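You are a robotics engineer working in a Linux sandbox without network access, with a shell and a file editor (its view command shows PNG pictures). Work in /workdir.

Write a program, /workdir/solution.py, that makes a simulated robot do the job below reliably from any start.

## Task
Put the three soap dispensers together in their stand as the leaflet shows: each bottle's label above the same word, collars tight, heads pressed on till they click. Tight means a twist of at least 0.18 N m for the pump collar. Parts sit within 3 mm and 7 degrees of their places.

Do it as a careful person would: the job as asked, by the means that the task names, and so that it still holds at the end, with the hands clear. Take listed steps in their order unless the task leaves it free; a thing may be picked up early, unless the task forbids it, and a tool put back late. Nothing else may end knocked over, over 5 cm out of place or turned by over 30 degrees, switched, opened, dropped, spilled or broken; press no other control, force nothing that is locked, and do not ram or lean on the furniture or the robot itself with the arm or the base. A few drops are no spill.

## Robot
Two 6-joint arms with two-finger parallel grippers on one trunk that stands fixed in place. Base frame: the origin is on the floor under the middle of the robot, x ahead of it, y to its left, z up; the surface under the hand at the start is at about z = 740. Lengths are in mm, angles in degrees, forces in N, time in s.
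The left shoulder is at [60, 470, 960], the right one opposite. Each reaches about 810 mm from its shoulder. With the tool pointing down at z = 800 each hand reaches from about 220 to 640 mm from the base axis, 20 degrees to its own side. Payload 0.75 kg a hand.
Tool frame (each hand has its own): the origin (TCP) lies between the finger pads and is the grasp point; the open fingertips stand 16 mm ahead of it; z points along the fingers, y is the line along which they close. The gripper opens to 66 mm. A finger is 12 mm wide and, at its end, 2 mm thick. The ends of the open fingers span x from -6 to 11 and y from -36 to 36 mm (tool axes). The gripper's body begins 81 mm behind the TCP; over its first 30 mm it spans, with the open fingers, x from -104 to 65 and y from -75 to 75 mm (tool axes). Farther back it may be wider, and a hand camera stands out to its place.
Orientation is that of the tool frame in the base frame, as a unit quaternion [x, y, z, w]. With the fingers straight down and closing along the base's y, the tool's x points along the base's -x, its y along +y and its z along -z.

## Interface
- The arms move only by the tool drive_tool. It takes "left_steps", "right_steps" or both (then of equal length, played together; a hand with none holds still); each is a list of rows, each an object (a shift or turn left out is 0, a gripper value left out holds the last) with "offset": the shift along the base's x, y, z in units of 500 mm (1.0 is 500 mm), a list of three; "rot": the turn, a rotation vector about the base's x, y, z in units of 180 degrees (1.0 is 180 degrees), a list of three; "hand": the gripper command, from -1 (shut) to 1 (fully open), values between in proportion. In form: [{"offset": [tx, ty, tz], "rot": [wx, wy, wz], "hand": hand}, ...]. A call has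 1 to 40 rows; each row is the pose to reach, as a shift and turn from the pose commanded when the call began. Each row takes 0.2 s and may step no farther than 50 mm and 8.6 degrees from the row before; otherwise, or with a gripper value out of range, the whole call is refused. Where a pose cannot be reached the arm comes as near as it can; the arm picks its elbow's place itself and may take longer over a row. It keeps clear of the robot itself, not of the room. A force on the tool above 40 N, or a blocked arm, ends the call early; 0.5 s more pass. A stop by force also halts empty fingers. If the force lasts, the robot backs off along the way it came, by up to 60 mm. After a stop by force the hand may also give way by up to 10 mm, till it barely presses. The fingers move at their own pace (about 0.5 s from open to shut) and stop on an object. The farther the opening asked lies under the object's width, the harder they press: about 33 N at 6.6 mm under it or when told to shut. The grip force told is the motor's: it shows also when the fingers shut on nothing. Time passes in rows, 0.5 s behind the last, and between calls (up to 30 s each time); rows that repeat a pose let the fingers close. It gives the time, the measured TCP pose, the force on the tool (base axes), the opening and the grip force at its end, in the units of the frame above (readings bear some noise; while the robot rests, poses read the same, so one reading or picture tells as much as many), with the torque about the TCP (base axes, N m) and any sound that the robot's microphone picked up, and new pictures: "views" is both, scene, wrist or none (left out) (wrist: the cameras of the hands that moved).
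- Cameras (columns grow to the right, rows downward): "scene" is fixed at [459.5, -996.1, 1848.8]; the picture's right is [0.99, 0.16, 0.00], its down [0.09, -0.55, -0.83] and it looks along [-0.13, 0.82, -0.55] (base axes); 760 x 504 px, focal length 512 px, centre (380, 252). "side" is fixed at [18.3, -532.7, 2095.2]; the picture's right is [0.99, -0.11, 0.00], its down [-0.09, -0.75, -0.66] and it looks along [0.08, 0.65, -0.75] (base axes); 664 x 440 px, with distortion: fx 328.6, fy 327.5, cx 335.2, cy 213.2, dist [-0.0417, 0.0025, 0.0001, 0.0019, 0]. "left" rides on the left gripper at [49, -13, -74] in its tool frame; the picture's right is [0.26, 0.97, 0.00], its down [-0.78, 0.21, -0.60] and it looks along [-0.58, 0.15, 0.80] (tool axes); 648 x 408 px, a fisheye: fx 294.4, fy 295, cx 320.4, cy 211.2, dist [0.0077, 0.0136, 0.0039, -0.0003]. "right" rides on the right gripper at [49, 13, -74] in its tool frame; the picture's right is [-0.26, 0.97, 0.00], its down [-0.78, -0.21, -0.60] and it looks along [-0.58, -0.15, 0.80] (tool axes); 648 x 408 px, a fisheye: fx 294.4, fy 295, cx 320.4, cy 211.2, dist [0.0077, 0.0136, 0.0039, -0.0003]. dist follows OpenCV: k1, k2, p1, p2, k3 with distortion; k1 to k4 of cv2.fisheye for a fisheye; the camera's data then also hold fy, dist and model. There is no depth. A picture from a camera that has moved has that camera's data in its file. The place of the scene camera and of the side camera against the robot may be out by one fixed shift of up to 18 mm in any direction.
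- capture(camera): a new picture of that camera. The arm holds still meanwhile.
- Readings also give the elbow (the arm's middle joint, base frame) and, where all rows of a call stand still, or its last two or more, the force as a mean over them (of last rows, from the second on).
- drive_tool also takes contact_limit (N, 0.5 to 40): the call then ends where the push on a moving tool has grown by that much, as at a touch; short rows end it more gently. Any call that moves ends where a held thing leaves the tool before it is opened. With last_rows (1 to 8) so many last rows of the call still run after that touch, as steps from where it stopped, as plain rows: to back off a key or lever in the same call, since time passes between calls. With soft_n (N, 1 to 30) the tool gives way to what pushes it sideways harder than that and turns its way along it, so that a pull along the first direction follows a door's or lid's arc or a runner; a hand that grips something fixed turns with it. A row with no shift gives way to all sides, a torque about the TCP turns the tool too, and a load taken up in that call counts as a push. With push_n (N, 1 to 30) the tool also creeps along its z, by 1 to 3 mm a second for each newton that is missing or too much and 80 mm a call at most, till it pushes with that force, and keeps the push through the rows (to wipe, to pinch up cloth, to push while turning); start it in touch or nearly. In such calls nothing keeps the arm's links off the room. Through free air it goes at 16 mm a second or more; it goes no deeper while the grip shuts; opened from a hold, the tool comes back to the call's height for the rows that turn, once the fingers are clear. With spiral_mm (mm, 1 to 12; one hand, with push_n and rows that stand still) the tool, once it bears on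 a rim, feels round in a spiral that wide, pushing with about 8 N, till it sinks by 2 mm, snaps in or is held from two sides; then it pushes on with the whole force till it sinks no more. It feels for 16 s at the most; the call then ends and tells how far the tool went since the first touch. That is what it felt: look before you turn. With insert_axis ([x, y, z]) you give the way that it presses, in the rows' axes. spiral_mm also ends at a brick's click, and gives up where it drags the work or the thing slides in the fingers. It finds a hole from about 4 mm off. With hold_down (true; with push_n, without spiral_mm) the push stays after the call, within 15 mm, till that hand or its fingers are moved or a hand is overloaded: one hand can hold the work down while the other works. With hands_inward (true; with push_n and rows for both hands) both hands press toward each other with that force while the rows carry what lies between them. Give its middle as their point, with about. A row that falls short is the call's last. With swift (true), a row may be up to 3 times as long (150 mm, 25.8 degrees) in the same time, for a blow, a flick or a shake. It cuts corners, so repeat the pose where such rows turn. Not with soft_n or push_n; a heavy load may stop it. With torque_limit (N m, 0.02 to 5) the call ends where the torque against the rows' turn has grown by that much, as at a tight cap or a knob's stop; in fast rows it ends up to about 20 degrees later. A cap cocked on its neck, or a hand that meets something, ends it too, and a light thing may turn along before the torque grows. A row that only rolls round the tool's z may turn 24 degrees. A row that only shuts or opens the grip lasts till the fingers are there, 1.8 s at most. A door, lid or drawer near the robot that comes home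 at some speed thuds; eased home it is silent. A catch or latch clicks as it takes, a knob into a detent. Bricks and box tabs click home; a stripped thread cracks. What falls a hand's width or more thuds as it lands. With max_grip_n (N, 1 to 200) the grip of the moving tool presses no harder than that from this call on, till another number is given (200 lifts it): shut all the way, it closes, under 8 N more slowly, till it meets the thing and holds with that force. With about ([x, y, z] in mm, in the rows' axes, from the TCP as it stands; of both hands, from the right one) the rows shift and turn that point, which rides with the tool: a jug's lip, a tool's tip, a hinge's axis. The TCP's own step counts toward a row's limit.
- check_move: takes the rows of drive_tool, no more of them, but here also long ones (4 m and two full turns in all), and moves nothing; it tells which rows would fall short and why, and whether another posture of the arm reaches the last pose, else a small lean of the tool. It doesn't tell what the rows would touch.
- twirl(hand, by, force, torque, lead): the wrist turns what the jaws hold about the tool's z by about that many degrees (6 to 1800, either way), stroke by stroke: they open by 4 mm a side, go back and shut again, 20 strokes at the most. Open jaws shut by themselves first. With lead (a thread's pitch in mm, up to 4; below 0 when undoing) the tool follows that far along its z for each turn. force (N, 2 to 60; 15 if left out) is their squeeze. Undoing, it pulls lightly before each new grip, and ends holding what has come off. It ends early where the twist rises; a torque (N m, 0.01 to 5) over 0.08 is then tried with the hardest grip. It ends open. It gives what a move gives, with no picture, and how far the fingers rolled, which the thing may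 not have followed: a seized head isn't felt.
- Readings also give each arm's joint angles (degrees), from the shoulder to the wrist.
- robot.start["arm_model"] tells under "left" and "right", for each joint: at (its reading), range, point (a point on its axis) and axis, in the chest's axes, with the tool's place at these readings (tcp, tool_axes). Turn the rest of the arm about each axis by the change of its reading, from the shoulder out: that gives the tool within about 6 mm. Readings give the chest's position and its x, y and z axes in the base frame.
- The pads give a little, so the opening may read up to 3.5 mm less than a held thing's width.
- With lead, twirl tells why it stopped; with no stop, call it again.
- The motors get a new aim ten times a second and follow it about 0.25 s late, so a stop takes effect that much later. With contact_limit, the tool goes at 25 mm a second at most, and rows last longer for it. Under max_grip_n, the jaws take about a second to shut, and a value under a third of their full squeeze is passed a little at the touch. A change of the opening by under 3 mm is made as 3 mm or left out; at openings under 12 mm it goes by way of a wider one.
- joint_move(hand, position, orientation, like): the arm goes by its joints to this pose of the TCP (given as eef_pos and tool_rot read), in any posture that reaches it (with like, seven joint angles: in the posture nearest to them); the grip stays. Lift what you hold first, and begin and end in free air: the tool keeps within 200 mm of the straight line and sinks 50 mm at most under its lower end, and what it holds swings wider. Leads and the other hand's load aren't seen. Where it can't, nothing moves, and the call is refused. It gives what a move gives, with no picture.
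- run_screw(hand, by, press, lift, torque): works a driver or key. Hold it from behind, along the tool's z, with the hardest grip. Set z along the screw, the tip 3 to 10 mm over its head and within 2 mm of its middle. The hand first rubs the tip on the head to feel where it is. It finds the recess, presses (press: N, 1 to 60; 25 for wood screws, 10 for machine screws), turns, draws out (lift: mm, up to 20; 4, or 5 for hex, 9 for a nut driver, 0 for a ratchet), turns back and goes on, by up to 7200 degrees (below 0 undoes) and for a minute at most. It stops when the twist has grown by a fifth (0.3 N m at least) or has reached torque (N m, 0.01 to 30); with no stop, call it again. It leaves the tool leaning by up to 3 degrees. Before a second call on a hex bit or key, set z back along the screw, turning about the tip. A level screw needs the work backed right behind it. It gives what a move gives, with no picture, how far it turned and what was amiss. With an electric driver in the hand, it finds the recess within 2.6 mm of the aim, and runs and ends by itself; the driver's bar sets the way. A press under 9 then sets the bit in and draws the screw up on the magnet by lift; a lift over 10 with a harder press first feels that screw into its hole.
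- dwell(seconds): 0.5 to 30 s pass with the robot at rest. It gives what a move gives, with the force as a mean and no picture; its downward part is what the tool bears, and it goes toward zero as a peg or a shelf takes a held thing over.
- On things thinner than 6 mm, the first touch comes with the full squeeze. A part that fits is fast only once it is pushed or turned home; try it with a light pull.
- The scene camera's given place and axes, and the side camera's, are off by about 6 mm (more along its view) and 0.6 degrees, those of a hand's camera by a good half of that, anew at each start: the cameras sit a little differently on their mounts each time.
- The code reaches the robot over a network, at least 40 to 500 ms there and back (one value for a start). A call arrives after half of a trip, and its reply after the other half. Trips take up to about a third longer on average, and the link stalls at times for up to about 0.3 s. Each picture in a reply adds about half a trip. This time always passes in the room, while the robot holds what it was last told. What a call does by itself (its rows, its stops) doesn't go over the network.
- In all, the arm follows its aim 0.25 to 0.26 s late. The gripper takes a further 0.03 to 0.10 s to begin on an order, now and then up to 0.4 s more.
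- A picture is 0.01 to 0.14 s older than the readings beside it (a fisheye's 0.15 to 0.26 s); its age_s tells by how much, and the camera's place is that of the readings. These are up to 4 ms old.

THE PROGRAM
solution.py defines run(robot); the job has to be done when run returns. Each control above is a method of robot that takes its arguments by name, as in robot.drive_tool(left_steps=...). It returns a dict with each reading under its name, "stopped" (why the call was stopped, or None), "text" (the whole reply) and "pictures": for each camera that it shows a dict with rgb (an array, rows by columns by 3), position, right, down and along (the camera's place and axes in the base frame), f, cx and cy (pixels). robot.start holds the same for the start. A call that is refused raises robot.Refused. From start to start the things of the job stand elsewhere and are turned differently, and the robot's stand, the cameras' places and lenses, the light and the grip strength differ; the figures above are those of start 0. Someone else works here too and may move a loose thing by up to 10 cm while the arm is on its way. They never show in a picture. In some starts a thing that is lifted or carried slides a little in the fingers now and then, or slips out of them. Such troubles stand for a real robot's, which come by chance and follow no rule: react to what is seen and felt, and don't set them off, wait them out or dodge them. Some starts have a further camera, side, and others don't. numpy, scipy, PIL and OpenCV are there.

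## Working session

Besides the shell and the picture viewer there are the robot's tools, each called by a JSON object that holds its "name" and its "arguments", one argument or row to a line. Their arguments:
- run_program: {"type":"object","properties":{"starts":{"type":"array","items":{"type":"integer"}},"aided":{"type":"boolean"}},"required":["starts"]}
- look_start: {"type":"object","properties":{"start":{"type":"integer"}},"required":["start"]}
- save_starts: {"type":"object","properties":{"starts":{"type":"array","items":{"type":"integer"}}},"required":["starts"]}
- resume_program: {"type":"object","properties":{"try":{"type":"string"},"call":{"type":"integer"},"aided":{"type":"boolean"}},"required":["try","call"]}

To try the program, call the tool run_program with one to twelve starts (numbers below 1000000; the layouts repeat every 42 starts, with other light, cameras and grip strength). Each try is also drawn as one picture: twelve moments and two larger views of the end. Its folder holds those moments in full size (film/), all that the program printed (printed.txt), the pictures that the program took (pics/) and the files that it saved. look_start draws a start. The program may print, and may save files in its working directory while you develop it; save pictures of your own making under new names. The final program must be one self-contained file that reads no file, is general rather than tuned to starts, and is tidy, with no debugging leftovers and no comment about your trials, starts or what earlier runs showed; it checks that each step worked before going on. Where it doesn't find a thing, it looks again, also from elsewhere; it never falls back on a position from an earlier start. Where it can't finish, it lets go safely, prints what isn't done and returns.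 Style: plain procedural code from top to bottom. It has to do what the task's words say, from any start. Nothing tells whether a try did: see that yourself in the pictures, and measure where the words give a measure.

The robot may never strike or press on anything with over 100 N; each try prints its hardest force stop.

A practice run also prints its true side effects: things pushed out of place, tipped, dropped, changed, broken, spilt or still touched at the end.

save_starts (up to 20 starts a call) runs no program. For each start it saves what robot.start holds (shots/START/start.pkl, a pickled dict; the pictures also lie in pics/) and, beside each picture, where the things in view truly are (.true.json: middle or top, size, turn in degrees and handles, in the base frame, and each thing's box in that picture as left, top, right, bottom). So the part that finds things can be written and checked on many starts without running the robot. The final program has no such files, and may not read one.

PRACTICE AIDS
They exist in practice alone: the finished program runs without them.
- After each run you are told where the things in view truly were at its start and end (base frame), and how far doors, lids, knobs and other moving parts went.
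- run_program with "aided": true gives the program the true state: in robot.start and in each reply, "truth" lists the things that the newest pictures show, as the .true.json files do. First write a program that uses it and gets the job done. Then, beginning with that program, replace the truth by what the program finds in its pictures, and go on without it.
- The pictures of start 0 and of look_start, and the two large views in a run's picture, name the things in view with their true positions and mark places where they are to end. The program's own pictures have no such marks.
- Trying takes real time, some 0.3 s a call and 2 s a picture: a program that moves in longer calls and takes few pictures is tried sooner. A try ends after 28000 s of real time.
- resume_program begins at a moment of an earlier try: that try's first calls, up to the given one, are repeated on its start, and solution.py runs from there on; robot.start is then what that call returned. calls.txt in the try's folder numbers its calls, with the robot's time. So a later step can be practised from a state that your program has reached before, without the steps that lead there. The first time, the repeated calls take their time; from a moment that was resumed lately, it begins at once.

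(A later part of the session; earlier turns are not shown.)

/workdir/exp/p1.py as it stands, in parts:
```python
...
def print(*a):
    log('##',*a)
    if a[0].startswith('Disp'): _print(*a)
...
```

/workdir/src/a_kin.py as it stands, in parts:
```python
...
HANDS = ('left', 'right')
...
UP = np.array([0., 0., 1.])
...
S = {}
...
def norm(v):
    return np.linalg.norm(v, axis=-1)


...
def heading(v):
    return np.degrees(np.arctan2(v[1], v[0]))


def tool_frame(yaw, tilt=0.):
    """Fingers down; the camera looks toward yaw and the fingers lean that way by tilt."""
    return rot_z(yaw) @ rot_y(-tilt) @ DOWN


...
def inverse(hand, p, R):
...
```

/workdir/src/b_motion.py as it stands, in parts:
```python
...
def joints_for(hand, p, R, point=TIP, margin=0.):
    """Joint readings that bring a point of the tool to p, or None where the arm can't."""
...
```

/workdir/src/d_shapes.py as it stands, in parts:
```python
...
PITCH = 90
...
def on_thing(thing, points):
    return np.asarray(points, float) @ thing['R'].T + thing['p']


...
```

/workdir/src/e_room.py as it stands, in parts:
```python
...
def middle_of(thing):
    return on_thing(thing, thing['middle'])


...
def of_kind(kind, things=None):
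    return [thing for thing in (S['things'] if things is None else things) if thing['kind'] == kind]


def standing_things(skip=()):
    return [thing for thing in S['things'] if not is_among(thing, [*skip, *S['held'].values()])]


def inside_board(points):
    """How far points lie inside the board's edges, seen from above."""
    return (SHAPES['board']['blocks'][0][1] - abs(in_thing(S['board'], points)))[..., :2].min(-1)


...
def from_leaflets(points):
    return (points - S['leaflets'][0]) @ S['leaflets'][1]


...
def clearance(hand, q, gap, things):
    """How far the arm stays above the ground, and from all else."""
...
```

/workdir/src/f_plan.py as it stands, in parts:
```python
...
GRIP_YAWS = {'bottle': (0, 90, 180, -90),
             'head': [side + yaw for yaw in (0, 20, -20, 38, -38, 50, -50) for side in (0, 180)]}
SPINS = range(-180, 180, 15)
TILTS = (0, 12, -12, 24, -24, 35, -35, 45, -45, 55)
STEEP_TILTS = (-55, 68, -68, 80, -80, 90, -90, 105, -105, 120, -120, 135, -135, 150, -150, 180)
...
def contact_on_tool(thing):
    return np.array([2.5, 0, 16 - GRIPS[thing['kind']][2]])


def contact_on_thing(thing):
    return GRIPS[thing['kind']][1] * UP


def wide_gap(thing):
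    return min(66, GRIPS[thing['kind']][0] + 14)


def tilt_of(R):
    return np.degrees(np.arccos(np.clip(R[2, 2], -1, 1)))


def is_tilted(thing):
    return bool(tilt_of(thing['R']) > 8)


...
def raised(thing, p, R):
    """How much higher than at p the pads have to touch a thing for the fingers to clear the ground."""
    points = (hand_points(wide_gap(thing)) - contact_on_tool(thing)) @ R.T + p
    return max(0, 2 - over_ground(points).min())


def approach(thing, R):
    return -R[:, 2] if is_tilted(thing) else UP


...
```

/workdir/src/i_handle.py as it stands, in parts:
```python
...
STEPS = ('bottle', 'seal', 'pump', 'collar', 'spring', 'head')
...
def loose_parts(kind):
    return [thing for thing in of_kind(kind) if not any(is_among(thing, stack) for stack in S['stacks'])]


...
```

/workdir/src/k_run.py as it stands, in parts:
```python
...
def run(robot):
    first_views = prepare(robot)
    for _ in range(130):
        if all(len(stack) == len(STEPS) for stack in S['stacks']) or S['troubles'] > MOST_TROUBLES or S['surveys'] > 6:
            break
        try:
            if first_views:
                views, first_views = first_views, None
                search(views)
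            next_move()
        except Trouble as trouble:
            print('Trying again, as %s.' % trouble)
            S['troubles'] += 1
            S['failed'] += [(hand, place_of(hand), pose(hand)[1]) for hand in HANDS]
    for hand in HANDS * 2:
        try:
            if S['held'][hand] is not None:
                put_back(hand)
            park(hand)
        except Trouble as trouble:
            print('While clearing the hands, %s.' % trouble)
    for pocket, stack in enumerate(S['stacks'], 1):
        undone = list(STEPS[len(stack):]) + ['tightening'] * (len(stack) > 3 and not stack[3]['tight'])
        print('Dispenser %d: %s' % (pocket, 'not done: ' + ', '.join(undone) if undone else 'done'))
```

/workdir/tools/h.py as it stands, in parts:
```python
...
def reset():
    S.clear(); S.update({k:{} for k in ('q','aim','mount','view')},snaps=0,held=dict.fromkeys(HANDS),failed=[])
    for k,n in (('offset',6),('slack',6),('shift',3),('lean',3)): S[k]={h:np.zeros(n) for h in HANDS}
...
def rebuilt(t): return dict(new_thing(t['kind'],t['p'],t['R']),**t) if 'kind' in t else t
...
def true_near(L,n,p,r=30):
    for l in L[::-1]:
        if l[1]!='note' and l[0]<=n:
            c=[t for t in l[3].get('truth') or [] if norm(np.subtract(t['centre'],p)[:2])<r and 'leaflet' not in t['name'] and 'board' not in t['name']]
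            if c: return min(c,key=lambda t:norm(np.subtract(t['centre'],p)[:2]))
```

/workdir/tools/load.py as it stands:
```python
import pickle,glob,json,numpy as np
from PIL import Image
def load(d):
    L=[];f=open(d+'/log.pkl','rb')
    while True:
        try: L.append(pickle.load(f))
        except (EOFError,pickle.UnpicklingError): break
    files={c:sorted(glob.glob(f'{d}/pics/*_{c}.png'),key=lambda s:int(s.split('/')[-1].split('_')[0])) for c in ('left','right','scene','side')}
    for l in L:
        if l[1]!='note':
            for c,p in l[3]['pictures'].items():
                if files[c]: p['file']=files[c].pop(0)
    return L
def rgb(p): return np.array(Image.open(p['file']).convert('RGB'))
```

{"name": "run_program", "arguments": {
  "starts": [1056,1059,1064,1066,1069,1070,1073,1075,1076,1077,1084,1088],
  "aided": true
}}

```text
start 1056: the program ran to its end; ended at 958 s after 377 calls; force stops 0; side effects: none; picture: runs/017_start1056/film.png
truly, at the start (base frame, mm): dispenser stand middle [477.0, -34.0, 769.0], turned -92.0 degrees; blue dispenser bottle middle [561.0, 265.0, 805.0], turned -22.0 degrees; neck seal middle [475.0, 267.0, 756.0], turned 76.0 degrees; soap pump middle [509.0, -270.0, 816.0], turned -92.0 degrees; pump spring middle [275.0, -151.0, 760.0], turned 96.0 degrees; green dispenser bottle middle [380.0, 384.0, 805.0], turned 105.0 degrees; neck seal middle [315.0, 311.0, 756.0], turned 92.0 degrees; soap pump middle [507.0, -325.0, 816.0], turned -92.0 degrees; pump spring middle [381.0, 121.0, 760.0], turned -134.0 degrees; orange dispenser bottle middle [299.0, 42.0, 805.0], turned -108.0 degrees; neck seal middle [569.0, 70.0, 756.0], turned 162.0 degrees; soap pump middle [505.0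, -380.0, 816.0], turned -92.0 degrees; pump spring middle [353.0, -58.0, 760.0], turned 61.0 degrees; pump collar middle [330.0, -108.0, 761.0], turned 52.0 degrees; pump head middle [257.0, -303.0, 762.0], turned -15.0 degrees; pump collar middle [553.0, -82.0, 761.0], turned -142.0 degrees
truly, at the end (base frame, mm): dispenser stand middle [309.0, -50.0, 769.0], turned -96.0 degrees; blue dispenser bottle middle [317.0, 39.0, 817.0], turned -96.0 degrees; soap pump middle [300.0, -140.0, 854.0], turned -86.0 degrees; pump spring middle [301.0, -139.0, 888.0], turned 97.0 degrees; green dispenser bottle middle [309.0, -50.0, 817.0], turned -96.0 degrees; soap pump middle [318.0, 38.0, 854.0], turned -60.0 degrees; pump spring middle [317.0, 38.0, 888.0], turned -102.0 degrees; orange dispenser bottle middle [300.0, -140.0, 817.0], turned -97.0 degrees; soap pump middle [309.0, -51.0, 854.0], turned -53.0 degrees; pump spring middle [309.0, -51.0, 888.0], turned 67.0 degrees; pump collar middle [300.0, -140.0, 871.0], turned 34.0 degrees; pump head middle [289.0, -139.0, 907.0], turned -94.0 degrees; pump collar middle [309.0, -50.0, 871.0], turned -127.0 degrees; pump head middle [307.0, 40.0, 907.0], turned -96.0 degrees; pump collar middle [317.0, 39.0, 871.0], turned 160.0 degrees; pump head middle [298.0, -50.0, 907.0], turned -95.0 degrees
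Dispenser 1: done
Dispenser 2: done
Dispenser 3: done

start 1059: the program ran to its end; ended at 2066 s after 512 calls; force stops 0; side effects: none; picture: runs/017_start1059/film.png
truly, at the start (base frame, mm): dispenser stand middle [510.0, 111.0, 769.0], turned -91.0 degrees; blue dispenser bottle middle [588.0, 437.0, 805.0], turned -58.0 degrees; neck seal middle [363.0, 375.0, 756.0], turned 66.0 degrees; soap pump middle [548.0, -124.0, 816.0], turned -91.0 degrees; pump spring middle [393.0, 286.0, 760.0], turned 36.0 degrees; green dispenser bottle middle [571.0, 544.0, 805.0], turned 176.0 degrees; neck seal middle [385.0, 239.0, 756.0], turned 0.0 degrees; soap pump middle [547.0, -179.0, 816.0], turned -91.0 degrees; pump spring middle [360.0, -247.0, 760.0], turned 22.0 degrees; orange dispenser bottle middle [613.0, 255.0, 805.0], turned 46.0 degrees; neck seal middle [329.0, 421.0, 756.0], turned -27.0 degrees; soap pump middle [547.0, -234.0, 816.0], turned -91.0 degrees; pump spring middle [605.0, -40.0, 760.0], turned 132.0 degrees; pump collar middle [409.0, 525.0, 761.0], turned 120.0 degrees; pump head middle [605.0, 49.0, 762.0], turned 137.0 degrees; pump collar middle [439.0, 65.0, 761.0], turned 177.0 degrees
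truly, at the end (base frame, mm): dispenser stand middle [328.0, -47.0, 769.0], turned -89.0 degrees; blue dispenser bottle middle [326.0, 43.0, 817.0], turned -90.0 degrees; soap pump middle [326.0, 43.0, 854.0], turned -63.0 degrees; pump spring middle [393.0, 286.0, 760.0], turned 36.0 degrees; green dispenser bottle middle [328.0, -47.0, 817.0], turned -90.0 degrees; neck seal middle [328.0, -47.0, 869.0], turned -61.0 degrees; soap pump middle [329.0, -139.0, 854.0], turned 136.0 degrees; pump spring middle [360.0, -247.0, 760.0], turned 22.0 degrees; orange dispenser bottle middle [330.0, -138.0, 817.0], turned -89.0 degrees; neck seal middle [329.0, -138.0, 869.0], turned 121.0 degrees; soap pump middle [328.0, -47.0, 854.0], turned -63.0 degrees; pump spring middle [604.0, -41.0, 760.0], turned 132.0 degrees; pump collar middle [326.0, 43.0, 871.0], turned 45.0 degrees; pump head middle [605.0, 49.0, 762.0], turned 137.0 degrees; pump collar middle [328.0, -47.0, 871.0], turned 72.0 degrees; pump head middle [403.0, -380.0, 750.0], turned 90.0 degrees
Dispenser 1: not done: spring, head
Dispenser 2: not done: spring, head
Dispenser 3: not done: collar, spring, head

start 1064: the program ran to its end; ended at 1135 s after 404 calls; force stops 0; side effects: none; picture: runs/017_start1064/film.png
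truly, at the start (base frame, mm): dispenser stand middle [516.0, 4.0, 769.0], turned -91.0 degrees; blue dispenser bottle middle [494.0, 191.0, 805.0], turned 147.0 degrees; neck seal middle [617.0, 363.0, 756.0], turned 149.0 degrees; soap pump middle [554.0, -232.0, 816.0], turned -91.0 degrees; pump spring middle [411.0, 163.0, 760.0], turned -158.0 degrees; green dispenser bottle middle [473.0, 401.0, 805.0], turned -174.0 degrees; neck seal middle [367.0, 295.0, 756.0], turned 175.0 degrees; soap pump middle [553.0, -287.0, 816.0], turned -91.0 degrees; pump spring middle [453.0, 75.0, 760.0], turned 68.0 degrees; orange dispenser bottle middle [322.0, 128.0, 805.0], turned 145.0 degrees; neck seal middle [618.0, -43.0, 756.0], turned -96.0 degrees; soap pump middle [552.0, -342.0, 816.0], turned -91.0 degrees; pump spring middle [417.0, 76.0, 760.0], turned 63.0 degrees; pump collar middle [625.0, 149.0, 761.0], turned -27.0 degrees; pump head middle [411.0, -131.0, 762.0], turned -108.0 degrees; pump collar middle [614.0, 251.0, 761.0], turned 174.0 degrees
truly, at the end (base frame, mm): dispenser stand middle [332.0, -48.0, 769.0], turned -94.0 degrees; blue dispenser bottle middle [339.0, 42.0, 817.0], turned -94.0 degrees; soap pump middle [339.0, 42.0, 854.0], turned -58.0 degrees; pump spring middle [331.0, -49.0, 888.0], turned -172.0 degrees; green dispenser bottle middle [332.0, -48.0, 817.0], turned -94.0 degrees; soap pump middle [326.0, -138.0, 854.0], turned -48.0 degrees; pump spring middle [339.0, 43.0, 888.0], turned -156.0 degrees; orange dispenser bottle middle [327.0, -138.0, 817.0], turned -95.0 degrees; soap pump middle [331.0, -48.0, 854.0], turned -51.0 degrees; pump collar middle [332.0, -48.0, 871.0], turned -72.0 degrees; pump head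 middle [315.0, -138.0, 907.0], turned -93.0 degrees; pump collar middle [339.0, 42.0, 871.0], turned 113.0 degrees; pump head middle [327.0, 43.0, 907.0], turned -94.0 degrees; pump collar middle [327.0, -138.0, 871.0], turned -170.0 degrees; pump head middle [320.0, -48.0, 907.0], turned -93.0 degrees; pump holder middle [553.0, -287.0, 794.0], turned -91.0 degrees
Dispenser 1: done
Dispenser 2: done
Dispenser 3: done

start 1066: the program ran to its end; ended at 1829 s after 415 calls; force stops 0; side effects: none; picture: runs/017_start1066/film.png
truly, at the start (base frame, mm): dispenser stand middle [523.0, 95.0, 769.0], turned -89.0 degrees; blue dispenser bottle middle [442.0, 358.0, 805.0], turned -2.0 degrees; neck seal middle [615.0, 160.0, 756.0], turned 83.0 degrees; soap pump middle [568.0, -139.0, 816.0], turned -89.0 degrees; pump spring middle [422.0, -38.0, 760.0], turned -99.0 degrees; green dispenser bottle middle [447.0, 494.0, 805.0], turned -136.0 degrees; neck seal middle [420.0, 86.0, 756.0], turned 147.0 degrees; soap pump middle [569.0, -194.0, 816.0], turned -89.0 degrees; pump spring middle [428.0, 2.0, 760.0], turned -80.0 degrees; orange dispenser bottle middle [332.0, 358.0, 805.0], turned -38.0 degrees; neck seal middle [380.0, 499.0, 756.0], turned -14.0 degrees; soap pump middle [571.0, -249.0, 816.0], turned -89.0 degrees; pump spring middle [334.0, 40.0, 760.0], turned 27.0 degrees; pump collar middle [515.0, 362.0, 761.0], turned -149.0 degrees; pump head middle [388.0, -218.0, 762.0], turned -89.0 degrees; pump collar middle [430.0, 252.0, 761.0], turned -15.0 degrees
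truly, at the end (base frame, mm): dispenser stand middle [331.0, -49.0, 769.0], turned -88.0 degrees; blue dispenser bottle middle [328.0, 41.0, 817.0], turned -90.0 degrees; neck seal middle [334.0, -140.0, 869.0], turned 8.0 degrees; soap pump middle [327.0, 41.0, 854.0], turned -58.0 degrees; pump spring middle [394.0, -321.0, 760.0], turned -115.0 degrees; green dispenser bottle middle [331.0, -49.0, 817.0], turned -89.0 degrees; soap pump middle [335.0, -140.0, 854.0], turned -71.0 degrees; orange dispenser bottle middle [334.0, -140.0, 817.0], turned -88.0 degrees; soap pump middle [331.0, -49.0, 854.0], turned -57.0 degrees; pump collar middle [331.0, -49.0, 871.0], turned 151.0 degrees; pump head middle [438.0, -215.0, 762.0], turned -60.0 degrees; pump collar middle [328.0, 41.0, 871.0], turned -63.0 degrees; pump head middle [354.0, -286.0, 762.0], turned -8.0 degrees; pump collar middle [666.0, 327.0, 758.0], turned 21.0 degrees; pump head middle [441.0, -275.0, 762.0], turned 83.0 degrees
Dispenser 1: not done: spring, head
Dispenser 2: not done: spring, head
Dispenser 3: not done: collar, spring, head

start 1069: the program ran to its end; ended at 656 s after 179 calls; force stops 0; side effects: none; picture: runs/017_start1069/film.png
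truly, at the start (base frame, mm): dispenser stand middle [515.0, -20.0, 769.0], turned -90.0 degrees; blue dispenser bottle middle [417.0, 370.0, 805.0], turned 19.0 degrees; neck seal middle [360.0, 235.0, 756.0], turned -81.0 degrees; soap pump middle [555.0, -255.0, 816.0], turned -90.0 degrees; pump spring middle [303.0, 233.0, 760.0], turned 40.0 degrees; green dispenser bottle middle [558.0, 286.0, 805.0], turned 156.0 degrees; neck seal middle [297.0, 66.0, 756.0], turned 137.0 degrees; soap pump middle [555.0, -310.0, 816.0], turned -90.0 degrees; pump spring middle [316.0, -203.0, 760.0], turned 17.0 degrees; orange dispenser bottle middle [610.0, 0.0, 805.0], turned 119.0 degrees; neck seal middle [644.0, 110.0, 744.0], turned -176.0 degrees; soap pump middle [555.0, -365.0, 816.0], turned -90.0 degrees; pump spring middle [418.0, 95.0, 760.0], turned 106.0 degrees; pump collar middle [369.0, 129.0, 761.0], turned -149.0 degrees; pump head middle [343.0, -373.0, 762.0], turned -178.0 degrees; pump collar middle [427.0, 195.0, 761.0], turned 43.0 degrees
truly, at the end (base frame, mm): dispenser stand middle [335.0, -53.0, 769.0], turned -92.0 degrees; blue dispenser bottle middle [338.0, 37.0, 817.0], turned -92.0 degrees; neck seal middle [338.0, 37.0, 869.0], turned -114.0 degrees; soap pump middle [555.0, -255.0, 816.0], turned -90.0 degrees; green dispenser bottle middle [334.0, -52.0, 817.0], turned -92.0 degrees; neck seal middle [334.0, -53.0, 869.0], turned 178.0 degrees; soap pump middle [555.0, -310.0, 816.0], turned -90.0 degrees; pump spring middle [429.0, -283.0, 760.0], turned 1.0 degrees; orange dispenser bottle middle [331.0, -142.0, 817.0], turned -92.0 degrees; neck seal middle [644.0, 110.0, 744.0], turned -176.0 degrees; soap pump middle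 [555.0, -365.0, 816.0], turned -90.0 degrees; pump spring middle [443.0, 263.0, 760.0], turned 121.0 degrees; pump collar middle [525.0, 387.0, 761.0], turned -120.0 degrees; pump head middle [343.0, -373.0, 762.0], turned -178.0 degrees; pump collar middle [427.0, 195.0, 761.0], turned 43.0 degrees; pump head middle [607.0, -67.0, 762.0], turned -78.0 degrees
Dispenser 1: not done: pump, collar, spring, head
Dispenser 2: not done: pump, collar, spring, head
Dispenser 3: not done: seal, pump, collar, spring, head

start 1070: the program ran to its end; ended at 1066 s after 398 calls; force stops 0; side effects: none; picture: runs/017_start1070/film.png
truly, at the start (base frame, mm): dispenser stand middle [521.0, 22.0, 769.0], turned -88.0 degrees; blue dispenser bottle middle [620.0, 410.0, 805.0], turned -125.0 degrees; neck seal middle [624.0, 221.0, 756.0], turned 120.0 degrees; soap pump middle [568.0, -212.0, 816.0], turned -88.0 degrees; pump spring middle [441.0, -14.0, 760.0], turned 147.0 degrees; green dispenser bottle middle [482.0, 394.0, 805.0], turned -130.0 degrees; neck seal middle [485.0, 301.0, 756.0], turned -34.0 degrees; soap pump middle [569.0, -267.0, 816.0], turned -88.0 degrees; pump spring middle [353.0, 141.0, 760.0], turned -27.0 degrees; orange dispenser bottle middle [318.0, 258.0, 805.0], turned 140.0 degrees; neck seal middle [399.0, 356.0, 756.0], turned -14.0 degrees; soap pump middle [571.0, -322.0, 816.0], turned -88.0 degrees; pump spring middle [494.0, -339.0, 760.0], turned -171.0 degrees; pump collar middle [387.0, 233.0, 761.0], turned -97.0 degrees; pump head middle [345.0, 72.0, 762.0], turned -4.0 degrees; pump collar middle [601.0, 53.0, 761.0], turned 47.0 degrees
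truly, at the end (base frame, mm): dispenser stand middle [334.0, -50.0, 769.0], turned -86.0 degrees; blue dispenser bottle middle [328.0, 40.0, 817.0], turned -87.0 degrees; neck seal middle [340.0, -140.0, 869.0], turned 87.0 degrees; soap pump middle [329.0, 41.0, 854.0], turned -59.0 degrees; pump spring middle [334.0, -50.0, 888.0], turned 157.0 degrees; green dispenser bottle middle [335.0, -49.0, 817.0], turned -87.0 degrees; neck seal middle [335.0, -50.0, 869.0], turned -86.0 degrees; soap pump middle [340.0, -139.0, 854.0], turned -56.0 degrees; pump spring middle [328.0, 40.0, 888.0], turned -35.0 degrees; orange dispenser bottle middle [340.0, -140.0, 817.0], turned -87.0 degrees; neck seal middle [329.0, 41.0, 869.0], turned -59.0 degrees; soap pump middle [335.0, -50.0, 854.0], turned -56.0 degrees; pump spring middle [340.0, -140.0, 888.0], turned -135.0 degrees; pump collar middle [328.0, 40.0, 871.0], turned -141.0 degrees; pump head middle [318.0, 40.0, 907.0], turned -87.0 degrees; pump collar middle [335.0, -49.0, 871.0], turned 25.0 degrees
Dispenser 1: done
Dispenser 2: done
Dispenser 3: done

start 1073: the program ran to its end; ended at 954 s after 344 calls; force stops 0; side effects: none; picture: runs/017_start1073/film.png
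truly, at the start (base frame, mm): dispenser stand middle [517.0, -17.0, 769.0], turned -91.0 degrees; blue dispenser bottle middle [387.0, 299.0, 805.0], turned -94.0 degrees; neck seal middle [627.0, 191.0, 756.0], turned -113.0 degrees; soap pump middle [554.0, -253.0, 816.0], turned -91.0 degrees; pump spring middle [342.0, 107.0, 760.0], turned -90.0 degrees; green dispenser bottle middle [442.0, 395.0, 805.0], turned -46.0 degrees; neck seal middle [629.0, 278.0, 756.0], turned -95.0 degrees; soap pump middle [553.0, -308.0, 816.0], turned -91.0 degrees; pump spring middle [451.0, 86.0, 760.0], turned 128.0 degrees; orange dispenser bottle middle [619.0, 339.0, 805.0], turned 177.0 degrees; neck seal middle [537.0, 270.0, 756.0], turned -53.0 degrees; soap pump middle [553.0, -363.0, 816.0], turned -91.0 degrees; pump spring middle [457.0, 128.0, 760.0], turned 94.0 degrees; pump collar middle [433.0, -126.0, 761.0], turned 92.0 degrees; pump head middle [329.0, -370.0, 762.0], turned -12.0 degrees; pump collar middle [622.0, 12.0, 761.0], turned 18.0 degrees
truly, at the end (base frame, mm): dispenser stand middle [329.0, -49.0, 769.0], turned -92.0 degrees; blue dispenser bottle middle [332.0, 41.0, 817.0], turned -92.0 degrees; soap pump middle [334.0, 41.0, 854.0], turned -63.0 degrees; green dispenser bottle middle [329.0, -49.0, 817.0], turned -93.0 degrees; soap pump middle [326.0, -138.0, 854.0], turned -52.0 degrees; pump spring middle [306.0, 222.0, 760.0], turned 83.0 degrees; orange dispenser bottle middle [326.0, -139.0, 817.0], turned -94.0 degrees; soap pump middle [330.0, -49.0, 854.0], turned -60.0 degrees; pump spring middle [469.0, 194.0, 760.0], turned 110.0 degrees; pump collar middle [326.0, -139.0, 871.0], turned 104.0 degrees; pump head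 middle [329.0, -371.0, 762.0], turned -12.0 degrees; pump collar middle [622.0, 12.0, 761.0], turned 18.0 degrees; pump head middle [404.0, -334.0, 762.0], turned -104.0 degrees; pump collar middle [329.0, -49.0, 871.0], turned 88.0 degrees; pump head middle [448.0, -227.0, 762.0], turned -158.0 degrees; pump holder middle [553.0, -308.0, 794.0], turned -91.0 degrees
Dispenser 1: not done: collar, spring, head
Dispenser 2: not done: spring, head
Dispenser 3: not done: spring, head

start 1075: the program ran to its end; ended at 1161 s after 467 calls; force stops 0; side effects: none; picture: runs/017_start1075/film.png
truly, at the start (base frame, mm): dispenser stand middle [517.0, 63.0, 769.0], turned -92.0 degrees; blue dispenser bottle middle [507.0, 361.0, 805.0], turned -51.0 degrees; soap pump middle [550.0, -173.0, 816.0], turned -92.0 degrees; pump spring middle [415.0, -3.0, 760.0], turned -150.0 degrees; green dispenser bottle middle [391.0, 303.0, 805.0], turned 58.0 degrees; neck seal middle [637.0, 424.0, 756.0], turned 43.0 degrees; soap pump middle [548.0, -228.0, 816.0], turned -92.0 degrees; pump spring middle [314.0, 263.0, 760.0], turned -73.0 degrees; orange dispenser bottle middle [618.0, 87.0, 805.0], turned 81.0 degrees; neck seal middle [502.0, 493.0, 756.0], turned -137.0 degrees; soap pump middle [547.0, -283.0, 816.0], turned -92.0 degrees; pump spring middle [369.0, 109.0, 760.0], turned -153.0 degrees; pump collar middle [582.0, 368.0, 761.0], turned -136.0 degrees; pump head middle [584.0, -362.0, 762.0], turned 0.0 degrees; pump collar middle [363.0, 405.0, 761.0], turned -144.0 degrees; pump head middle [315.0, -151.0, 762.0], turned 53.0 degrees
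truly, at the end (base frame, mm): dispenser stand middle [308.0, -50.0, 769.0], turned -92.0 degrees; blue dispenser bottle middle [312.0, 40.0, 817.0], turned -93.0 degrees; soap pump middle [311.0, 40.0, 854.0], turned -71.0 degrees; pump spring middle [304.0, -140.0, 888.0], turned -4.0 degrees; green dispenser bottle middle [308.0, -50.0, 817.0], turned -93.0 degrees; soap pump middle [305.0, -140.0, 854.0], turned -81.0 degrees; pump spring middle [312.0, 40.0, 888.0], turned -88.0 degrees; orange dispenser bottle middle [305.0, -140.0, 817.0], turned -93.0 degrees; soap pump middle [308.0, -50.0, 854.0], turned -41.0 degrees; pump spring middle [308.0, -51.0, 888.0], turned -160.0 degrees; pump collar middle [308.0, -50.0, 871.0], turned 168.0 degrees; pump head middle [294.0, -139.0, 907.0], turned -92.0 degrees; pump collar middle [305.0, -140.0, 871.0], turned -10.0 degrees; pump head middle [300.0, 40.0, 907.0], turned -91.0 degrees; pump collar middle [312.0, 40.0, 871.0], turned -127.0 degrees; pump head middle [297.0, -49.0, 907.0], turned -92.0 degrees
Dispenser 1: done
Dispenser 2: done
Dispenser 3: done

start 1076: the program ran to its end; ended at 1404 s after 468 calls; force stops 0; side effects: none; picture: runs/017_start1076/film.png
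truly, at the start (base frame, mm): dispenser stand middle [518.0, -13.0, 769.0], turned -89.0 degrees; blue dispenser bottle middle [462.0, 397.0, 805.0], turned -152.0 degrees; neck seal middle [429.0, 202.0, 756.0], turned -2.0 degrees; soap pump middle [561.0, -248.0, 816.0], turned -89.0 degrees; pump spring middle [326.0, 27.0, 760.0], turned 124.0 degrees; green dispenser bottle middle [619.0, 267.0, 805.0], turned 73.0 degrees; soap pump middle [562.0, -303.0, 816.0], turned -89.0 degrees; pump spring middle [440.0, 238.0, 760.0], turned 7.0 degrees; orange dispenser bottle middle [500.0, 185.0, 805.0], turned -144.0 degrees; neck seal middle [298.0, 257.0, 756.0], turned 73.0 degrees; soap pump middle [563.0, -358.0, 816.0], turned -89.0 degrees; pump spring middle [585.0, -8.0, 760.0], turned 5.0 degrees; pump collar middle [361.0, 273.0, 761.0], turned -68.0 degrees; pump head middle [424.0, -435.0, 762.0], turned 94.0 degrees; pump collar middle [416.0, -33.0, 761.0], turned -50.0 degrees; pump head middle [340.0, -334.0, 762.0], turned -164.0 degrees
truly, at the end (base frame, mm): dispenser stand middle [330.0, -54.0, 769.0], turned -90.0 degrees; blue dispenser bottle middle [331.0, 36.0, 817.0], turned -91.0 degrees; soap pump middle [332.0, 36.0, 854.0], turned -65.0 degrees; green dispenser bottle middle [330.0, -54.0, 817.0], turned -92.0 degrees; soap pump middle [330.0, -145.0, 854.0], turned -60.0 degrees; orange dispenser bottle middle [330.0, -144.0, 817.0], turned -92.0 degrees; soap pump middle [331.0, -54.0, 854.0], turned -47.0 degrees; pump spring middle [330.0, -145.0, 888.0], turned 67.0 degrees; pump collar middle [331.0, 36.0, 871.0], turned -75.0 degrees; pump head middle [320.0, 36.0, 907.0], turned -90.0 degrees; pump collar middle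 [330.0, -54.0, 871.0], turned 86.0 degrees; pump head middle [319.0, -145.0, 907.0], turned -90.0 degrees; pump collar middle [330.0, -144.0, 871.0], turned 91.0 degrees; pump head middle [319.0, -54.0, 907.0], turned -90.0 degrees; pump holder middle [562.0, -303.0, 794.0], turned -89.0 degrees
Dispenser 1: done
Dispenser 2: done
Dispenser 3: done

start 1077: the program ran to its end; ended at 1156 s after 445 calls; force stops 0; side effects: none; picture: runs/017_start1077/film.png
truly, at the start (base frame, mm): dispenser stand middle [510.0, 157.0, 769.0], turned -90.0 degrees; blue dispenser bottle middle [539.0, 452.0, 805.0], turned -84.0 degrees; neck seal middle [427.0, 199.0, 756.0], turned 107.0 degrees; soap pump middle [551.0, -78.0, 816.0], turned -90.0 degrees; pump spring middle [350.0, 302.0, 760.0], turned 148.0 degrees; green dispenser bottle middle [511.0, 544.0, 805.0], turned -19.0 degrees; neck seal middle [322.0, 419.0, 756.0], turned 88.0 degrees; soap pump middle [551.0, -133.0, 816.0], turned -90.0 degrees; pump spring middle [440.0, -34.0, 760.0], turned 115.0 degrees; orange dispenser bottle middle [604.0, 325.0, 805.0], turned -151.0 degrees; neck seal middle [412.0, 248.0, 756.0], turned -112.0 degrees; soap pump middle [551.0, -188.0, 816.0], turned -90.0 degrees; pump spring middle [480.0, -51.0, 760.0], turned -122.0 degrees; pump collar middle [608.0, 413.0, 761.0], turned -174.0 degrees; pump head middle [315.0, -62.0, 762.0], turned 23.0 degrees; pump collar middle [290.0, 338.0, 761.0], turned -69.0 degrees
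truly, at the end (base frame, mm): dispenser stand middle [322.0, -55.0, 769.0], turned -90.0 degrees; blue dispenser bottle middle [322.0, 34.0, 817.0], turned -90.0 degrees; neck seal middle [322.0, 35.0, 869.0], turned 62.0 degrees; soap pump middle [322.0, 35.0, 854.0], turned -81.0 degrees; green dispenser bottle middle [323.0, -55.0, 817.0], turned -91.0 degrees; soap pump middle [322.0, -145.0, 854.0], turned -81.0 degrees; pump spring middle [322.0, -55.0, 888.0], turned 130.0 degrees; orange dispenser bottle middle [322.0, -145.0, 817.0], turned -90.0 degrees; neck seal middle [322.0, -55.0, 869.0], turned -115.0 degrees; soap pump middle [322.0, -55.0, 854.0], turned 84.0 degrees; pump spring middle [322.0, -145.0, 888.0], turned -108.0 degrees; pump collar middle [322.0, 34.0, 871.0], turned 116.0 degrees; pump head middle [311.0, -145.0, 907.0], turned -89.0 degrees; pump collar middle [323.0, -55.0, 871.0], turned 38.0 degrees; pump head middle [310.0, -55.0, 907.0], turned -90.0 degrees; pump collar middle [322.0, -145.0, 871.0], turned -155.0 degrees
Dispenser 1: done
Dispenser 2: done
Dispenser 3: done

start 1084: the program ran to its end; ended at 1247 s after 449 calls; force stops 0; side effects: none; picture: runs/017_start1084/film.png
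truly, at the start (base frame, mm): dispenser stand middle [516.0, 120.0, 769.0], turned -92.0 degrees; blue dispenser bottle middle [586.0, 352.0, 805.0], turned -157.0 degrees; neck seal middle [404.0, 141.0, 756.0], turned -153.0 degrees; soap pump middle [548.0, -116.0, 816.0], turned -92.0 degrees; pump spring middle [422.0, -25.0, 760.0], turned 162.0 degrees; green dispenser bottle middle [612.0, 242.0, 805.0], turned 6.0 degrees; neck seal middle [445.0, 250.0, 756.0], turned 64.0 degrees; soap pump middle [546.0, -171.0, 816.0], turned -92.0 degrees; pump spring middle [408.0, 82.0, 760.0], turned -28.0 degrees; orange dispenser bottle middle [308.0, 203.0, 805.0], turned 101.0 degrees; neck seal middle [309.0, 328.0, 756.0], turned 133.0 degrees; soap pump middle [544.0, -226.0, 816.0], turned -92.0 degrees; pump spring middle [369.0, 53.0, 760.0], turned -52.0 degrees; pump collar middle [591.0, 67.0, 761.0], turned 168.0 degrees; pump head middle [474.0, -319.0, 762.0], turned -50.0 degrees; pump collar middle [496.0, 428.0, 761.0], turned 101.0 degrees
truly, at the end (base frame, mm): dispenser stand middle [332.0, -46.0, 769.0], turned -90.0 degrees; blue dispenser bottle middle [331.0, 44.0, 817.0], turned -91.0 degrees; neck seal middle [331.0, 44.0, 869.0], turned 124.0 degrees; pump spring middle [332.0, -136.0, 888.0], turned -63.0 degrees; green dispenser bottle middle [332.0, -46.0, 817.0], turned -91.0 degrees; soap pump middle [333.0, -136.0, 854.0], turned -78.0 degrees; pump spring middle [331.0, 45.0, 888.0], turned -43.0 degrees; orange dispenser bottle middle [332.0, -136.0, 817.0], turned -91.0 degrees; soap pump middle [332.0, -46.0, 854.0], turned -65.0 degrees; pump spring middle [332.0, -46.0, 888.0], turned -58.0 degrees; pump collar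 middle [332.0, -136.0, 871.0], turned 139.0 degrees; pump head middle [320.0, -46.0, 907.0], turned -90.0 degrees; pump collar middle [331.0, 44.0, 871.0], turned 29.0 degrees; pump head middle [319.0, 44.0, 907.0], turned -90.0 degrees; pump collar middle [332.0, -46.0, 871.0], turned 33.0 degrees; pump head middle [321.0, -136.0, 907.0], turned -90.0 degrees
Dispenser 1: done
Dispenser 2: done
Dispenser 3: done

start 1088: the program ran to its end; ended at 2464 s after 699 calls; force stops 0; side effects: none; picture: runs/017_start1088/film.png
truly, at the start (base frame, mm): dispenser stand middle [515.0, -20.0, 769.0], turned -90.0 degrees; blue dispenser bottle middle [626.0, 155.0, 805.0], turned -163.0 degrees; neck seal middle [564.0, 324.0, 756.0], turned -106.0 degrees; soap pump middle [555.0, -255.0, 816.0], turned -90.0 degrees; pump spring middle [479.0, 247.0, 760.0], turned -99.0 degrees; green dispenser bottle middle [508.0, 416.0, 805.0], turned 43.0 degrees; neck seal middle [311.0, 36.0, 756.0], turned 53.0 degrees; soap pump middle [555.0, -310.0, 816.0], turned -90.0 degrees; pump spring middle [447.0, -116.0, 760.0], turned -62.0 degrees; orange dispenser bottle middle [622.0, -45.0, 805.0], turned -84.0 degrees; neck seal middle [310.0, -61.0, 756.0], turned -166.0 degrees; soap pump middle [555.0, -365.0, 816.0], turned -90.0 degrees; pump spring middle [367.0, -6.0, 760.0], turned -128.0 degrees; pump collar middle [298.0, 131.0, 761.0], turned -96.0 degrees; pump head middle [373.0, -65.0, 762.0], turned -27.0 degrees; pump collar middle [307.0, 291.0, 761.0], turned -148.0 degrees
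truly, at the end (base frame, mm): dispenser stand middle [325.0, -46.0, 769.0], turned -88.0 degrees; blue dispenser bottle middle [322.0, 44.0, 817.0], turned -90.0 degrees; soap pump middle [322.0, 44.0, 854.0], turned -30.0 degrees; pump spring middle [323.0, 44.0, 888.0], turned -137.0 degrees; green dispenser bottle middle [325.0, -46.0, 817.0], turned -89.0 degrees; soap pump middle [327.0, -135.0, 854.0], turned -55.0 degrees; pump spring middle [327.0, -135.0, 888.0], turned -9.0 degrees; orange dispenser bottle middle [327.0, -135.0, 817.0], turned -89.0 degrees; soap pump middle [325.0, -45.0, 854.0], turned -44.0 degrees; pump spring middle [325.0, -46.0, 888.0], turned -120.0 degrees; pump collar middle [322.0, 44.0, 871.0], turned -115.0 degrees; pump head middle [316.0, -136.0, 907.0], turned -88.0 degrees; pump collar middle [327.0, -135.0, 871.0], turned -37.0 degrees; pump head middle [313.0, -46.0, 907.0], turned -88.0 degrees; pump collar middle [325.0, -46.0, 871.0], turned 112.0 degrees; pump head middle [652.0, -164.0, 749.0], turned 67.0 degrees
Dispenser 1: not done: head
Dispenser 2: done
Dispenser 3: done
```

```bash
cd /workdir; for d in runs/017*; do echo "== ${d: -4}"; grep "## T\|## W\|  ! " $d/dev.txt | grep -v "heard: snap\|torque grew" | sed 's/Trying again, as //' | cut -c1-110 | awk '{printf "%s; ", $0} END {print ""}' | sed 's/ [0-9]*s ##//g'; done
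```

```text
== 1056

== 1059
32 the collar is no longer where it was.; 359 the collar is out of reach.; 373 the collar is out of reach.; 406 1350s   ! ["right hand out of reach, approached as far as the arm can: row 5 (row 5: the arm would meet th; 407 1351s   ! ["right hand out of reach, approached as far as the arm can: row 1 (row 1: the arm would meet th; 408 1352s   ! ["right hand out of reach, approached as far as the arm can: row 1 (row 1: the arm would meet th; 409 1353s   ! ["right hand out of reach, approached as far as the arm can: row 1 (row 1: the arm would meet th; 410 1354s   ! ["right hand out of reach, approached as far as the arm can: row 1 (row 1: the arm would meet th; 411 1354s   ! ["right hand out of reach, approached as far as the arm can: row 1 (row 1: the arm would meet th; 414 the collar did not come between the fingers.; 428 the collar is out of reach.; 445 the collar is out of reach.; 452 a move was refused: row 7 steps farther than a row can; nothing moved.; 467 the collar is out of reach.; 473 the collar is no longer where it was.; 507 the collar is out of reach.; 
== 1064
50 the stand is no longer where it was.; 92 338s   ! ['stopped in row 5 (left hand): the held thing left the tool; the commanded pose is now the measur; 92 a move ended early: stopped in row 5 (left hand): the held thing left the tool; the commanded pose ; 95 the bottle has left the hand.; 
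== 1066
233 the collar is no longer where it was.; 341 the collar is out of reach.; 357 the collar did not come between the fingers.; 362 the collar is out of reach.; 372 the collar did not come between the fingers.; 376 the collar is out of reach.; 381 the collar is out of reach.; 384 the collar is out of reach.; 401 the collar is no longer where it was.; 411 the collar is out of reach.; 
== 1069
138 the seal is out of reach.; 143 the seal is out of reach.; 147 the seal is out of reach.; 151 the seal is out of reach.; 155 the seal is out of reach.; 159 the seal is out of reach.; 163 the seal is out of reach.; 167 the seal is out of reach.; 171 the seal is out of reach.; 175 the seal is out of reach.; 
== 1070

== 1073
100 the bottle does not go onto its seat.; 309 the collar is out of reach.; 313 the collar is out of reach.; 317 the collar is out of reach.; 321 the collar is out of reach.; 324 the collar is out of reach.; 328 the collar is out of reach.; 333 the collar is out of reach.; 337 the collar is out of reach.; 340 the collar is out of reach.; 
== 1075
224 the collar is no longer where it was.; 347 the spring sits askew.; 366 the spring sits askew.; 
== 1076
39 the spring did not come between the fingers.; 346 the spring did not come between the fingers.; 
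== 1077
423 the head is no longer where it was.; 
== 1084

== 1088
106 the stand is no longer where it was.; 473 the spring sits askew.; 571 the head did not come between the fingers.; 
```

```bash
cd /workdir && cat >> tools/h.py <<'E'
def scene_at(d,n):
    """state of a run at its last search up to call n"""
    reset(); L=load(d); sc=[l[3] for l in L if l[1]=='note' and l[2] in('scene','end') and l[0]<=n][-1]
    S.update(sc); S['things']=[rebuilt(t) for t in sc['things']]; S.update(failed=[],empty=[],troubles=0)
    st=of_kind('stand')[0]; S['stacks']=[sorted([t for t in S['things'] if t['kind'] in STEPS and norm((t['p']-on_thing(st,[0,k*PITCH,0]))[:2])<9],key=lambda t:STEPS.index(t['kind'])) for k in(-1,0,1)]
    return L
def why(t,tilts=None):
    others=standing_things([t]); c=on_thing(t,contact_on_thing(t))
    for h in HANDS:
        for tilt in tilts or TILTS+STEEP_TILTS*is_tilted(t):
            best=None
            for yaw in GRIP_YAWS.get(t['kind'],SPINS):
                R=t['R']@tool_frame(yaw,tilt); r=raised(t,c,R); q=joints_for(h,c+r*UP,R,contact_on_tool(t),2); q2=joints_for(h,c+r*UP+45*approach(t,R),R,contact_on_tool(t),2)
                if q is None or q2 is None: continue
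                a,b=clearance(h,q,wide_gap(t),others); a2,b2=clearance(h,q2,66,others); k=min(b,b2,8)-r
                if best is None or k>best[0]: best=k,'%s tilt %d yaw %d raised %.1f ground %.1f beside %.1f %.1f q3 %.0f q5 %.0f'%(h[0],tilt,yaw,r,a,b,b2,q[2],q[4])
            if best: print('   ',best[1])
E
cat > /tmp/t.py <<'E'
exec(open('/workdir/tools/h.py').read())
for s,n,k in ((1073,313,'collar'),(1069,143,'seal'),(1066,341,'collar'),(1059,359,'collar'),(1088,600,'head')):
    L=scene_at('runs/017_start%d'%s,n)
    for t in loose_parts(k):
        u=true_near(L,n,middle_of(t))
        print(s,k,t['p'].round(1),round(tilt_of(t['R'])),round(heading(t['R'][:,0])),'s%.2f'%t['score'],'inside %.0f leaflet %.0f'%(inside_board(t['p']),from_leaflets(t['p'])),'board z %.1f'%S['board']['p'][2],u and (u['name'],u['centre'],u['tilt'],u['foot_top_z'])); why(t)
E
python /tmp/t.py
```

```text
1073 collar [622.6  12.1 752.1] 0 0 s0.55 inside 10 leaflet 46 board z 751.7 ('pump collar', [622.0, 12.0, 761.0], 0, [752.0, 770.0])
1069 seal [643.4 112.  740.9] 0 -22 s0.63 inside -14 leaflet 21 board z 751.8 ('neck seal', [644.0, 110.0, 744.0], 0, [740.0, 749.0])
    l tilt 35 yaw 15 raised 2.4 ground 2.0 beside 19.9 30.0 q3 46 q5 40
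    l tilt -35 yaw -165 raised 1.7 ground 2.0 beside 18.6 30.0 q3 48 q5 39
    l tilt 45 yaw 15 raised 4.7 ground 2.0 beside 21.5 30.0 q3 58 q5 28
    l tilt -45 yaw -165 raised 14.2 ground 2.0 beside 25.6 30.0 q3 60 q5 28
    l tilt 55 yaw 15 raised 8.9 ground 2.0 beside 24.1 30.0 q3 66 q5 25
1066 collar [665.  325.4 761.5] 180 -163 s0.55 inside -34 leaflet 11 board z 753.9 None
    l tilt 68 yaw -105 raised 155.0 ground 2.0 beside 19.3 11.2 q3 73 q5 86
    l tilt 80 yaw -180 raised 134.2 ground 2.0 beside 30.0 30.0 q3 89 q5 73
    l tilt -80 yaw 0 raised 86.5 ground 2.0 beside 30.0 30.0 q3 86 q5 75
    l tilt 90 yaw -180 raised 112.4 ground 2.0 beside 30.0 30.0 q3 91 q5 63
    l tilt -90 yaw -15 raised 68.4 ground 2.0 beside 20.1 30.0 q3 74 q5 71
    l tilt 105 yaw -180 raised 85.4 ground 2.0 beside 30.0 30.0 q3 91 q5 49
    l tilt -105 yaw -15 raised 45.7 ground 2.0 beside 9.3 30.0 q3 76 q5 59
    l tilt 120 yaw -105 raised 52.9 ground 2.0 beside 8.2 30.0 q3 77 q5 48
    l tilt -120 yaw 15 raised 20.3 ground 2.0 beside 8.3 30.0 q3 93 q5 26
    l tilt 135 yaw -180 raised 17.2 ground 2.0 beside 0.1 30.0 q3 80 q5 28
    l tilt -135 yaw 0 raised 2.8 ground 2.0 beside -6.7 30.0 q3 79 q5 28
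    l tilt 150 yaw -165 raised 1.3 ground 2.0 beside -3.3 30.0 q3 73 q5 28
    l tilt -150 yaw 15 raised 2.5 ground 2.0 beside -1.4 30.0 q3 72 q5 29
1059 collar [308.  193.8 751. ] 0 -45 s0.49 inside 35 leaflet 317 board z 750.1 ('pump collar', [308.0, 193.0, 761.0], 0, [752.0, 770.0])
    l tilt 0 yaw -165 raised 0.0 ground 5.9 beside 30.0 30.0 q3 117 q5 38
    l tilt 12 yaw -150 raised 0.0 ground 4.8 beside 30.0 30.0 q3 108 q5 53
    l tilt -12 yaw -165 raised 0.0 ground 5.3 beside 30.0 30.0 q3 126 q5 22
    l tilt 24 yaw -150 raised 0.0 ground 4.1 beside 30.0 30.0 q3 98 q5 67
    l tilt -24 yaw -150 raised 0.0 ground 5.1 beside 19.7 19.7 q3 132 q5 18
    l tilt 35 yaw -150 raised 0.0 ground 3.7 beside 30.0 30.0 q3 89 q5 80
    l tilt -35 yaw -135 raised 0.0 ground 5.1 beside 8.6 8.6 q3 131 q5 32
    l tilt 45 yaw -150 raised 0.0 ground 3.6 beside 22.8 30.0 q3 80 q5 92
    l tilt -45 yaw -90 raised 0.0 ground 5.4 beside 25.1 25.1 q3 106 q5 65
    l tilt 55 yaw -150 raised 0.0 ground 3.8 beside 13.7 30.0 q3 71 q5 103
    r tilt 45 yaw 105 raised 0.0 ground 3.6 beside 30.0 30.0 q3 53 q5 20
    r tilt -45 yaw -75 raised 0.0 ground 5.4 beside 30.0 30.0 q3 55 q5 19
    r tilt 55 yaw 90 raised 0.0 ground 3.8 beside 10.8 10.8 q3 55 q5 26
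1059 collar [407.5 526.3 751.3] 0 3 s0.70 inside 27 leaflet 231 board z 750.1 ('pump collar', [408.0, 525.0, 761.0], 0, [752.0, 770.0])
    l tilt 0 yaw -150 raised 0.0 ground 6.2 beside 30.0 30.0 q3 121 q5 36
    l tilt 12 yaw -150 raised 0.0 ground 5.1 beside 30.0 30.0 q3 112 q5 51
    l tilt -12 yaw -165 raised 0.0 ground 5.6 beside 30.0 30.0 q3 131 q5 19
    l tilt 24 yaw -150 raised 0.0 ground 4.3 beside 30.0 30.0 q3 102 q5 66
    l tilt -24 yaw -135 raised 0.0 ground 5.3 beside 30.0 30.0 q3 135 q5 20
    l tilt 35 yaw -135 raised 0.0 ground 3.9 beside 21.6 30.0 q3 96 q5 76
    l tilt -35 yaw -150 raised 0.0 ground 5.4 beside 19.0 30.0 q3 144 q5 23
    l tilt 45 yaw -135 raised 0.0 ground 3.9 beside 11.8 29.1 q3 88 q5 87
    l tilt -45 yaw 45 raised 0.0 ground 5.6 beside 11.4 28.3 q3 87 q5 87
    l tilt 55 yaw -120 raised 0.0 ground 4.1 beside 30.0 30.0 q3 88 q5 91
1059 collar [ 593.1 -105.   767.5] 67 0 s0.46 inside 27 leaflet 78 board z 750.1 None
    r tilt 80 yaw 15 raised 0.0 ground 8.2 beside -3.5 3.5 q3 37 q5 59
    r tilt -80 yaw -165 raised 0.0 ground 8.7 beside 0.4 8.5 q3 40 q5 57
    r tilt 90 yaw 15 raised 0.0 ground 7.5 beside -13.6 -3.2 q3 56 q5 39
    r tilt -90 yaw -180 raised 0.0 ground 14.5 beside -4.9 -0.6 q3 40 q5 58
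    r tilt 105 yaw 15 raised 0.0 ground 7.1 beside -15.8 -16.0 q3 72 q5 18
    r tilt -105 yaw -180 raised 0.0 ground 14.5 beside -15.3 -14.7 q3 60 q5 39
    r tilt 120 yaw -15 raised 0.0 ground 7.2 beside -16.5 -15.2 q3 54 q5 53
    r tilt -120 yaw -180 raised 10.3 ground 2.0 beside -17.6 -17.8 q3 71 q5 34
    r tilt 135 yaw 0 raised 8.0 ground 2.0 beside -15.3 -16.9 q3 75 q5 42
    r tilt -135 yaw -180 raised 44.6 ground 2.0 beside -13.6 -7.2 q3 77 q5 42
    r tilt 150 yaw 0 raised 32.2 ground 2.0 beside -13.4 -18.0 q3 76 q5 56
    r tilt -150 yaw -180 raised 74.5 ground 2.0 beside -6.0 4.2 q3 79 q5 54
    r tilt 180 yaw -180 raised 130.5 ground 2.0 beside -14.0 -2.0 q3 71 q5 79
```

```bash
cd /workdir && cat > /tmp/t.py <<'E'
exec(open('/workdir/tools/h.py').read())
L=scene_at('runs/017_start1073',313); t=loose_parts('collar')[0]; print(S['offset'])
c=on_thing(t,contact_on_thing(t))
for tilt in (35,40,45,50,55,68):
    R=tool_frame(-39,tilt)
    print(tilt,[None if q is None else (q-S['offset']['left']).round() for q in (inverse('left',c+z*UP-R@contact_on_tool(t),R) for z in (0,45))])
for j in L[0][3]['arm_model']['left']['joints'] if 'joints' in L[0][3]['arm_model']['left'] else L[0][3]['arm_model']['left']: print(j)
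E
python /tmp/t.py; grep -B3 -A12 "^32 " runs/017_start1059/dev.txt | cut -c1-160
```

```text
{'left': array([-0.54, -0.05, -0.16,  1.47,  0.25,  0.65]), 'right': array([-0.26, -0.19,  0.23,  0.72, -0.55, -1.69])}
35 [None, None]
40 [array([40., 71., 34., -2., 35., -0.]), array([40., 66., 35., -2., 39., -0.])]
45 [array([40., 67., 44., -2., 24., -0.]), array([40., 62., 46., -2., 27., -0.])]
50 [array([40., 65., 51., -2., 14.,  0.]), array([40., 60., 53., -2., 17., -0.])]
55 [array([40., 64., 56., -3.,  5.,  1.]), array([40., 59., 58., -3.,  8.,  0.])]
68 [array([  40.,   65.,   63., -181.,   16.,  179.]), array([  40.,   59.,   67., -181.,   13.,  179.])]
at
range
point
axis
slides
tcp
tool_axes
28 148s     carry 752 [-0.2  0.3  0.4]
30 151s     set_down collar d [-0.4  0.3  0.9] [0. 0. 0.] s0.49/169 ('T', [309, 193], 143.0, 0, [752.0, 770.0])
30 151s RELAY collar [ 434.7 -121.5  750.9] yaw 32 tilt 0 ('T', [309, 193], 143.0, 0, [752.0, 770.0]) s0.66 right cost 9 grip 15/0 to [ 390. -295.  750.] lean 0
32 160s     pick collar d [-0.  -0.9 -0.2] [0. 0. 0.] s0.08/168 ('T', [309, 193], 143.0, 0, [752.0, 770.0])
32 160s ## Trying again, as the collar is no longer where it was.
32 160s LOOK AGAIN [array([ 434.7 , -121.47,  759.88])]
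37 182s looked [ 434.7  -121.47  750.1 ] [('right', 280), ('left', 269), ('right', 320)]
37 182s pose [ 272.5 -315. ] ['collar'] 2 collar [ 266.4 -318.   753.3] yaw 0 tilt 0 merit 0.31 score 0.31
37 182s pose [ 605. -105.] ['collar'] 2 collar [ 603.3 -102.1  749.3] yaw 0 tilt 0 merit 0.41 score 0.41
37 182s pose [ 360. -110.] ['collar'] 2 collar [ 347.4 -104.2  749.9] yaw 0 tilt 0 merit 0.56 score 0.52
37 182s pose [ 487.5 -192.5] ['collar'] 2 collar [ 485.5 -202.3  768.3] yaw 149 tilt 180 merit 0.23 score 0.17
37 182s pose [ 270.  -332.5] ['collar'] 2 collar [ 267.9 -345.9  749.3] yaw 0 tilt 0 merit 0.33 score 0.33
37 182s pose [ 487.5 -227.5] ['collar'] 2 collar [ 495.9 -234.8  750.8] yaw 0 tilt 0 merit 0.26 score 0.20
37 182s pose [ 392.5 -335. ] ['collar'] 2 collar [ 398.1 -326.8  749. ] yaw 0 tilt 0 merit 0.19 score 0.17
37 182s pose [ 310. -335.] ['collar'] 2 collar [ 315.9 -320.8  749.9] yaw 0 tilt 0 merit 0.26 score 0.26
37 182s pose [625.    7.5] ['collar'] 2 collar [626.3   4.4 749.4] yaw 0 tilt 0 merit 0.24 score 0.24
37 182s pose [607.5  67.5] ['collar'] 2 collar [601.4  70.8 749.2] yaw 0 tilt 0 merit 0.25 score 0.25
37 182s pose [612.5   0. ] ['collar'] 2 collar [619.2  -5.2 750.3] yaw 0 tilt 0 merit 0.23 score 0.23
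```

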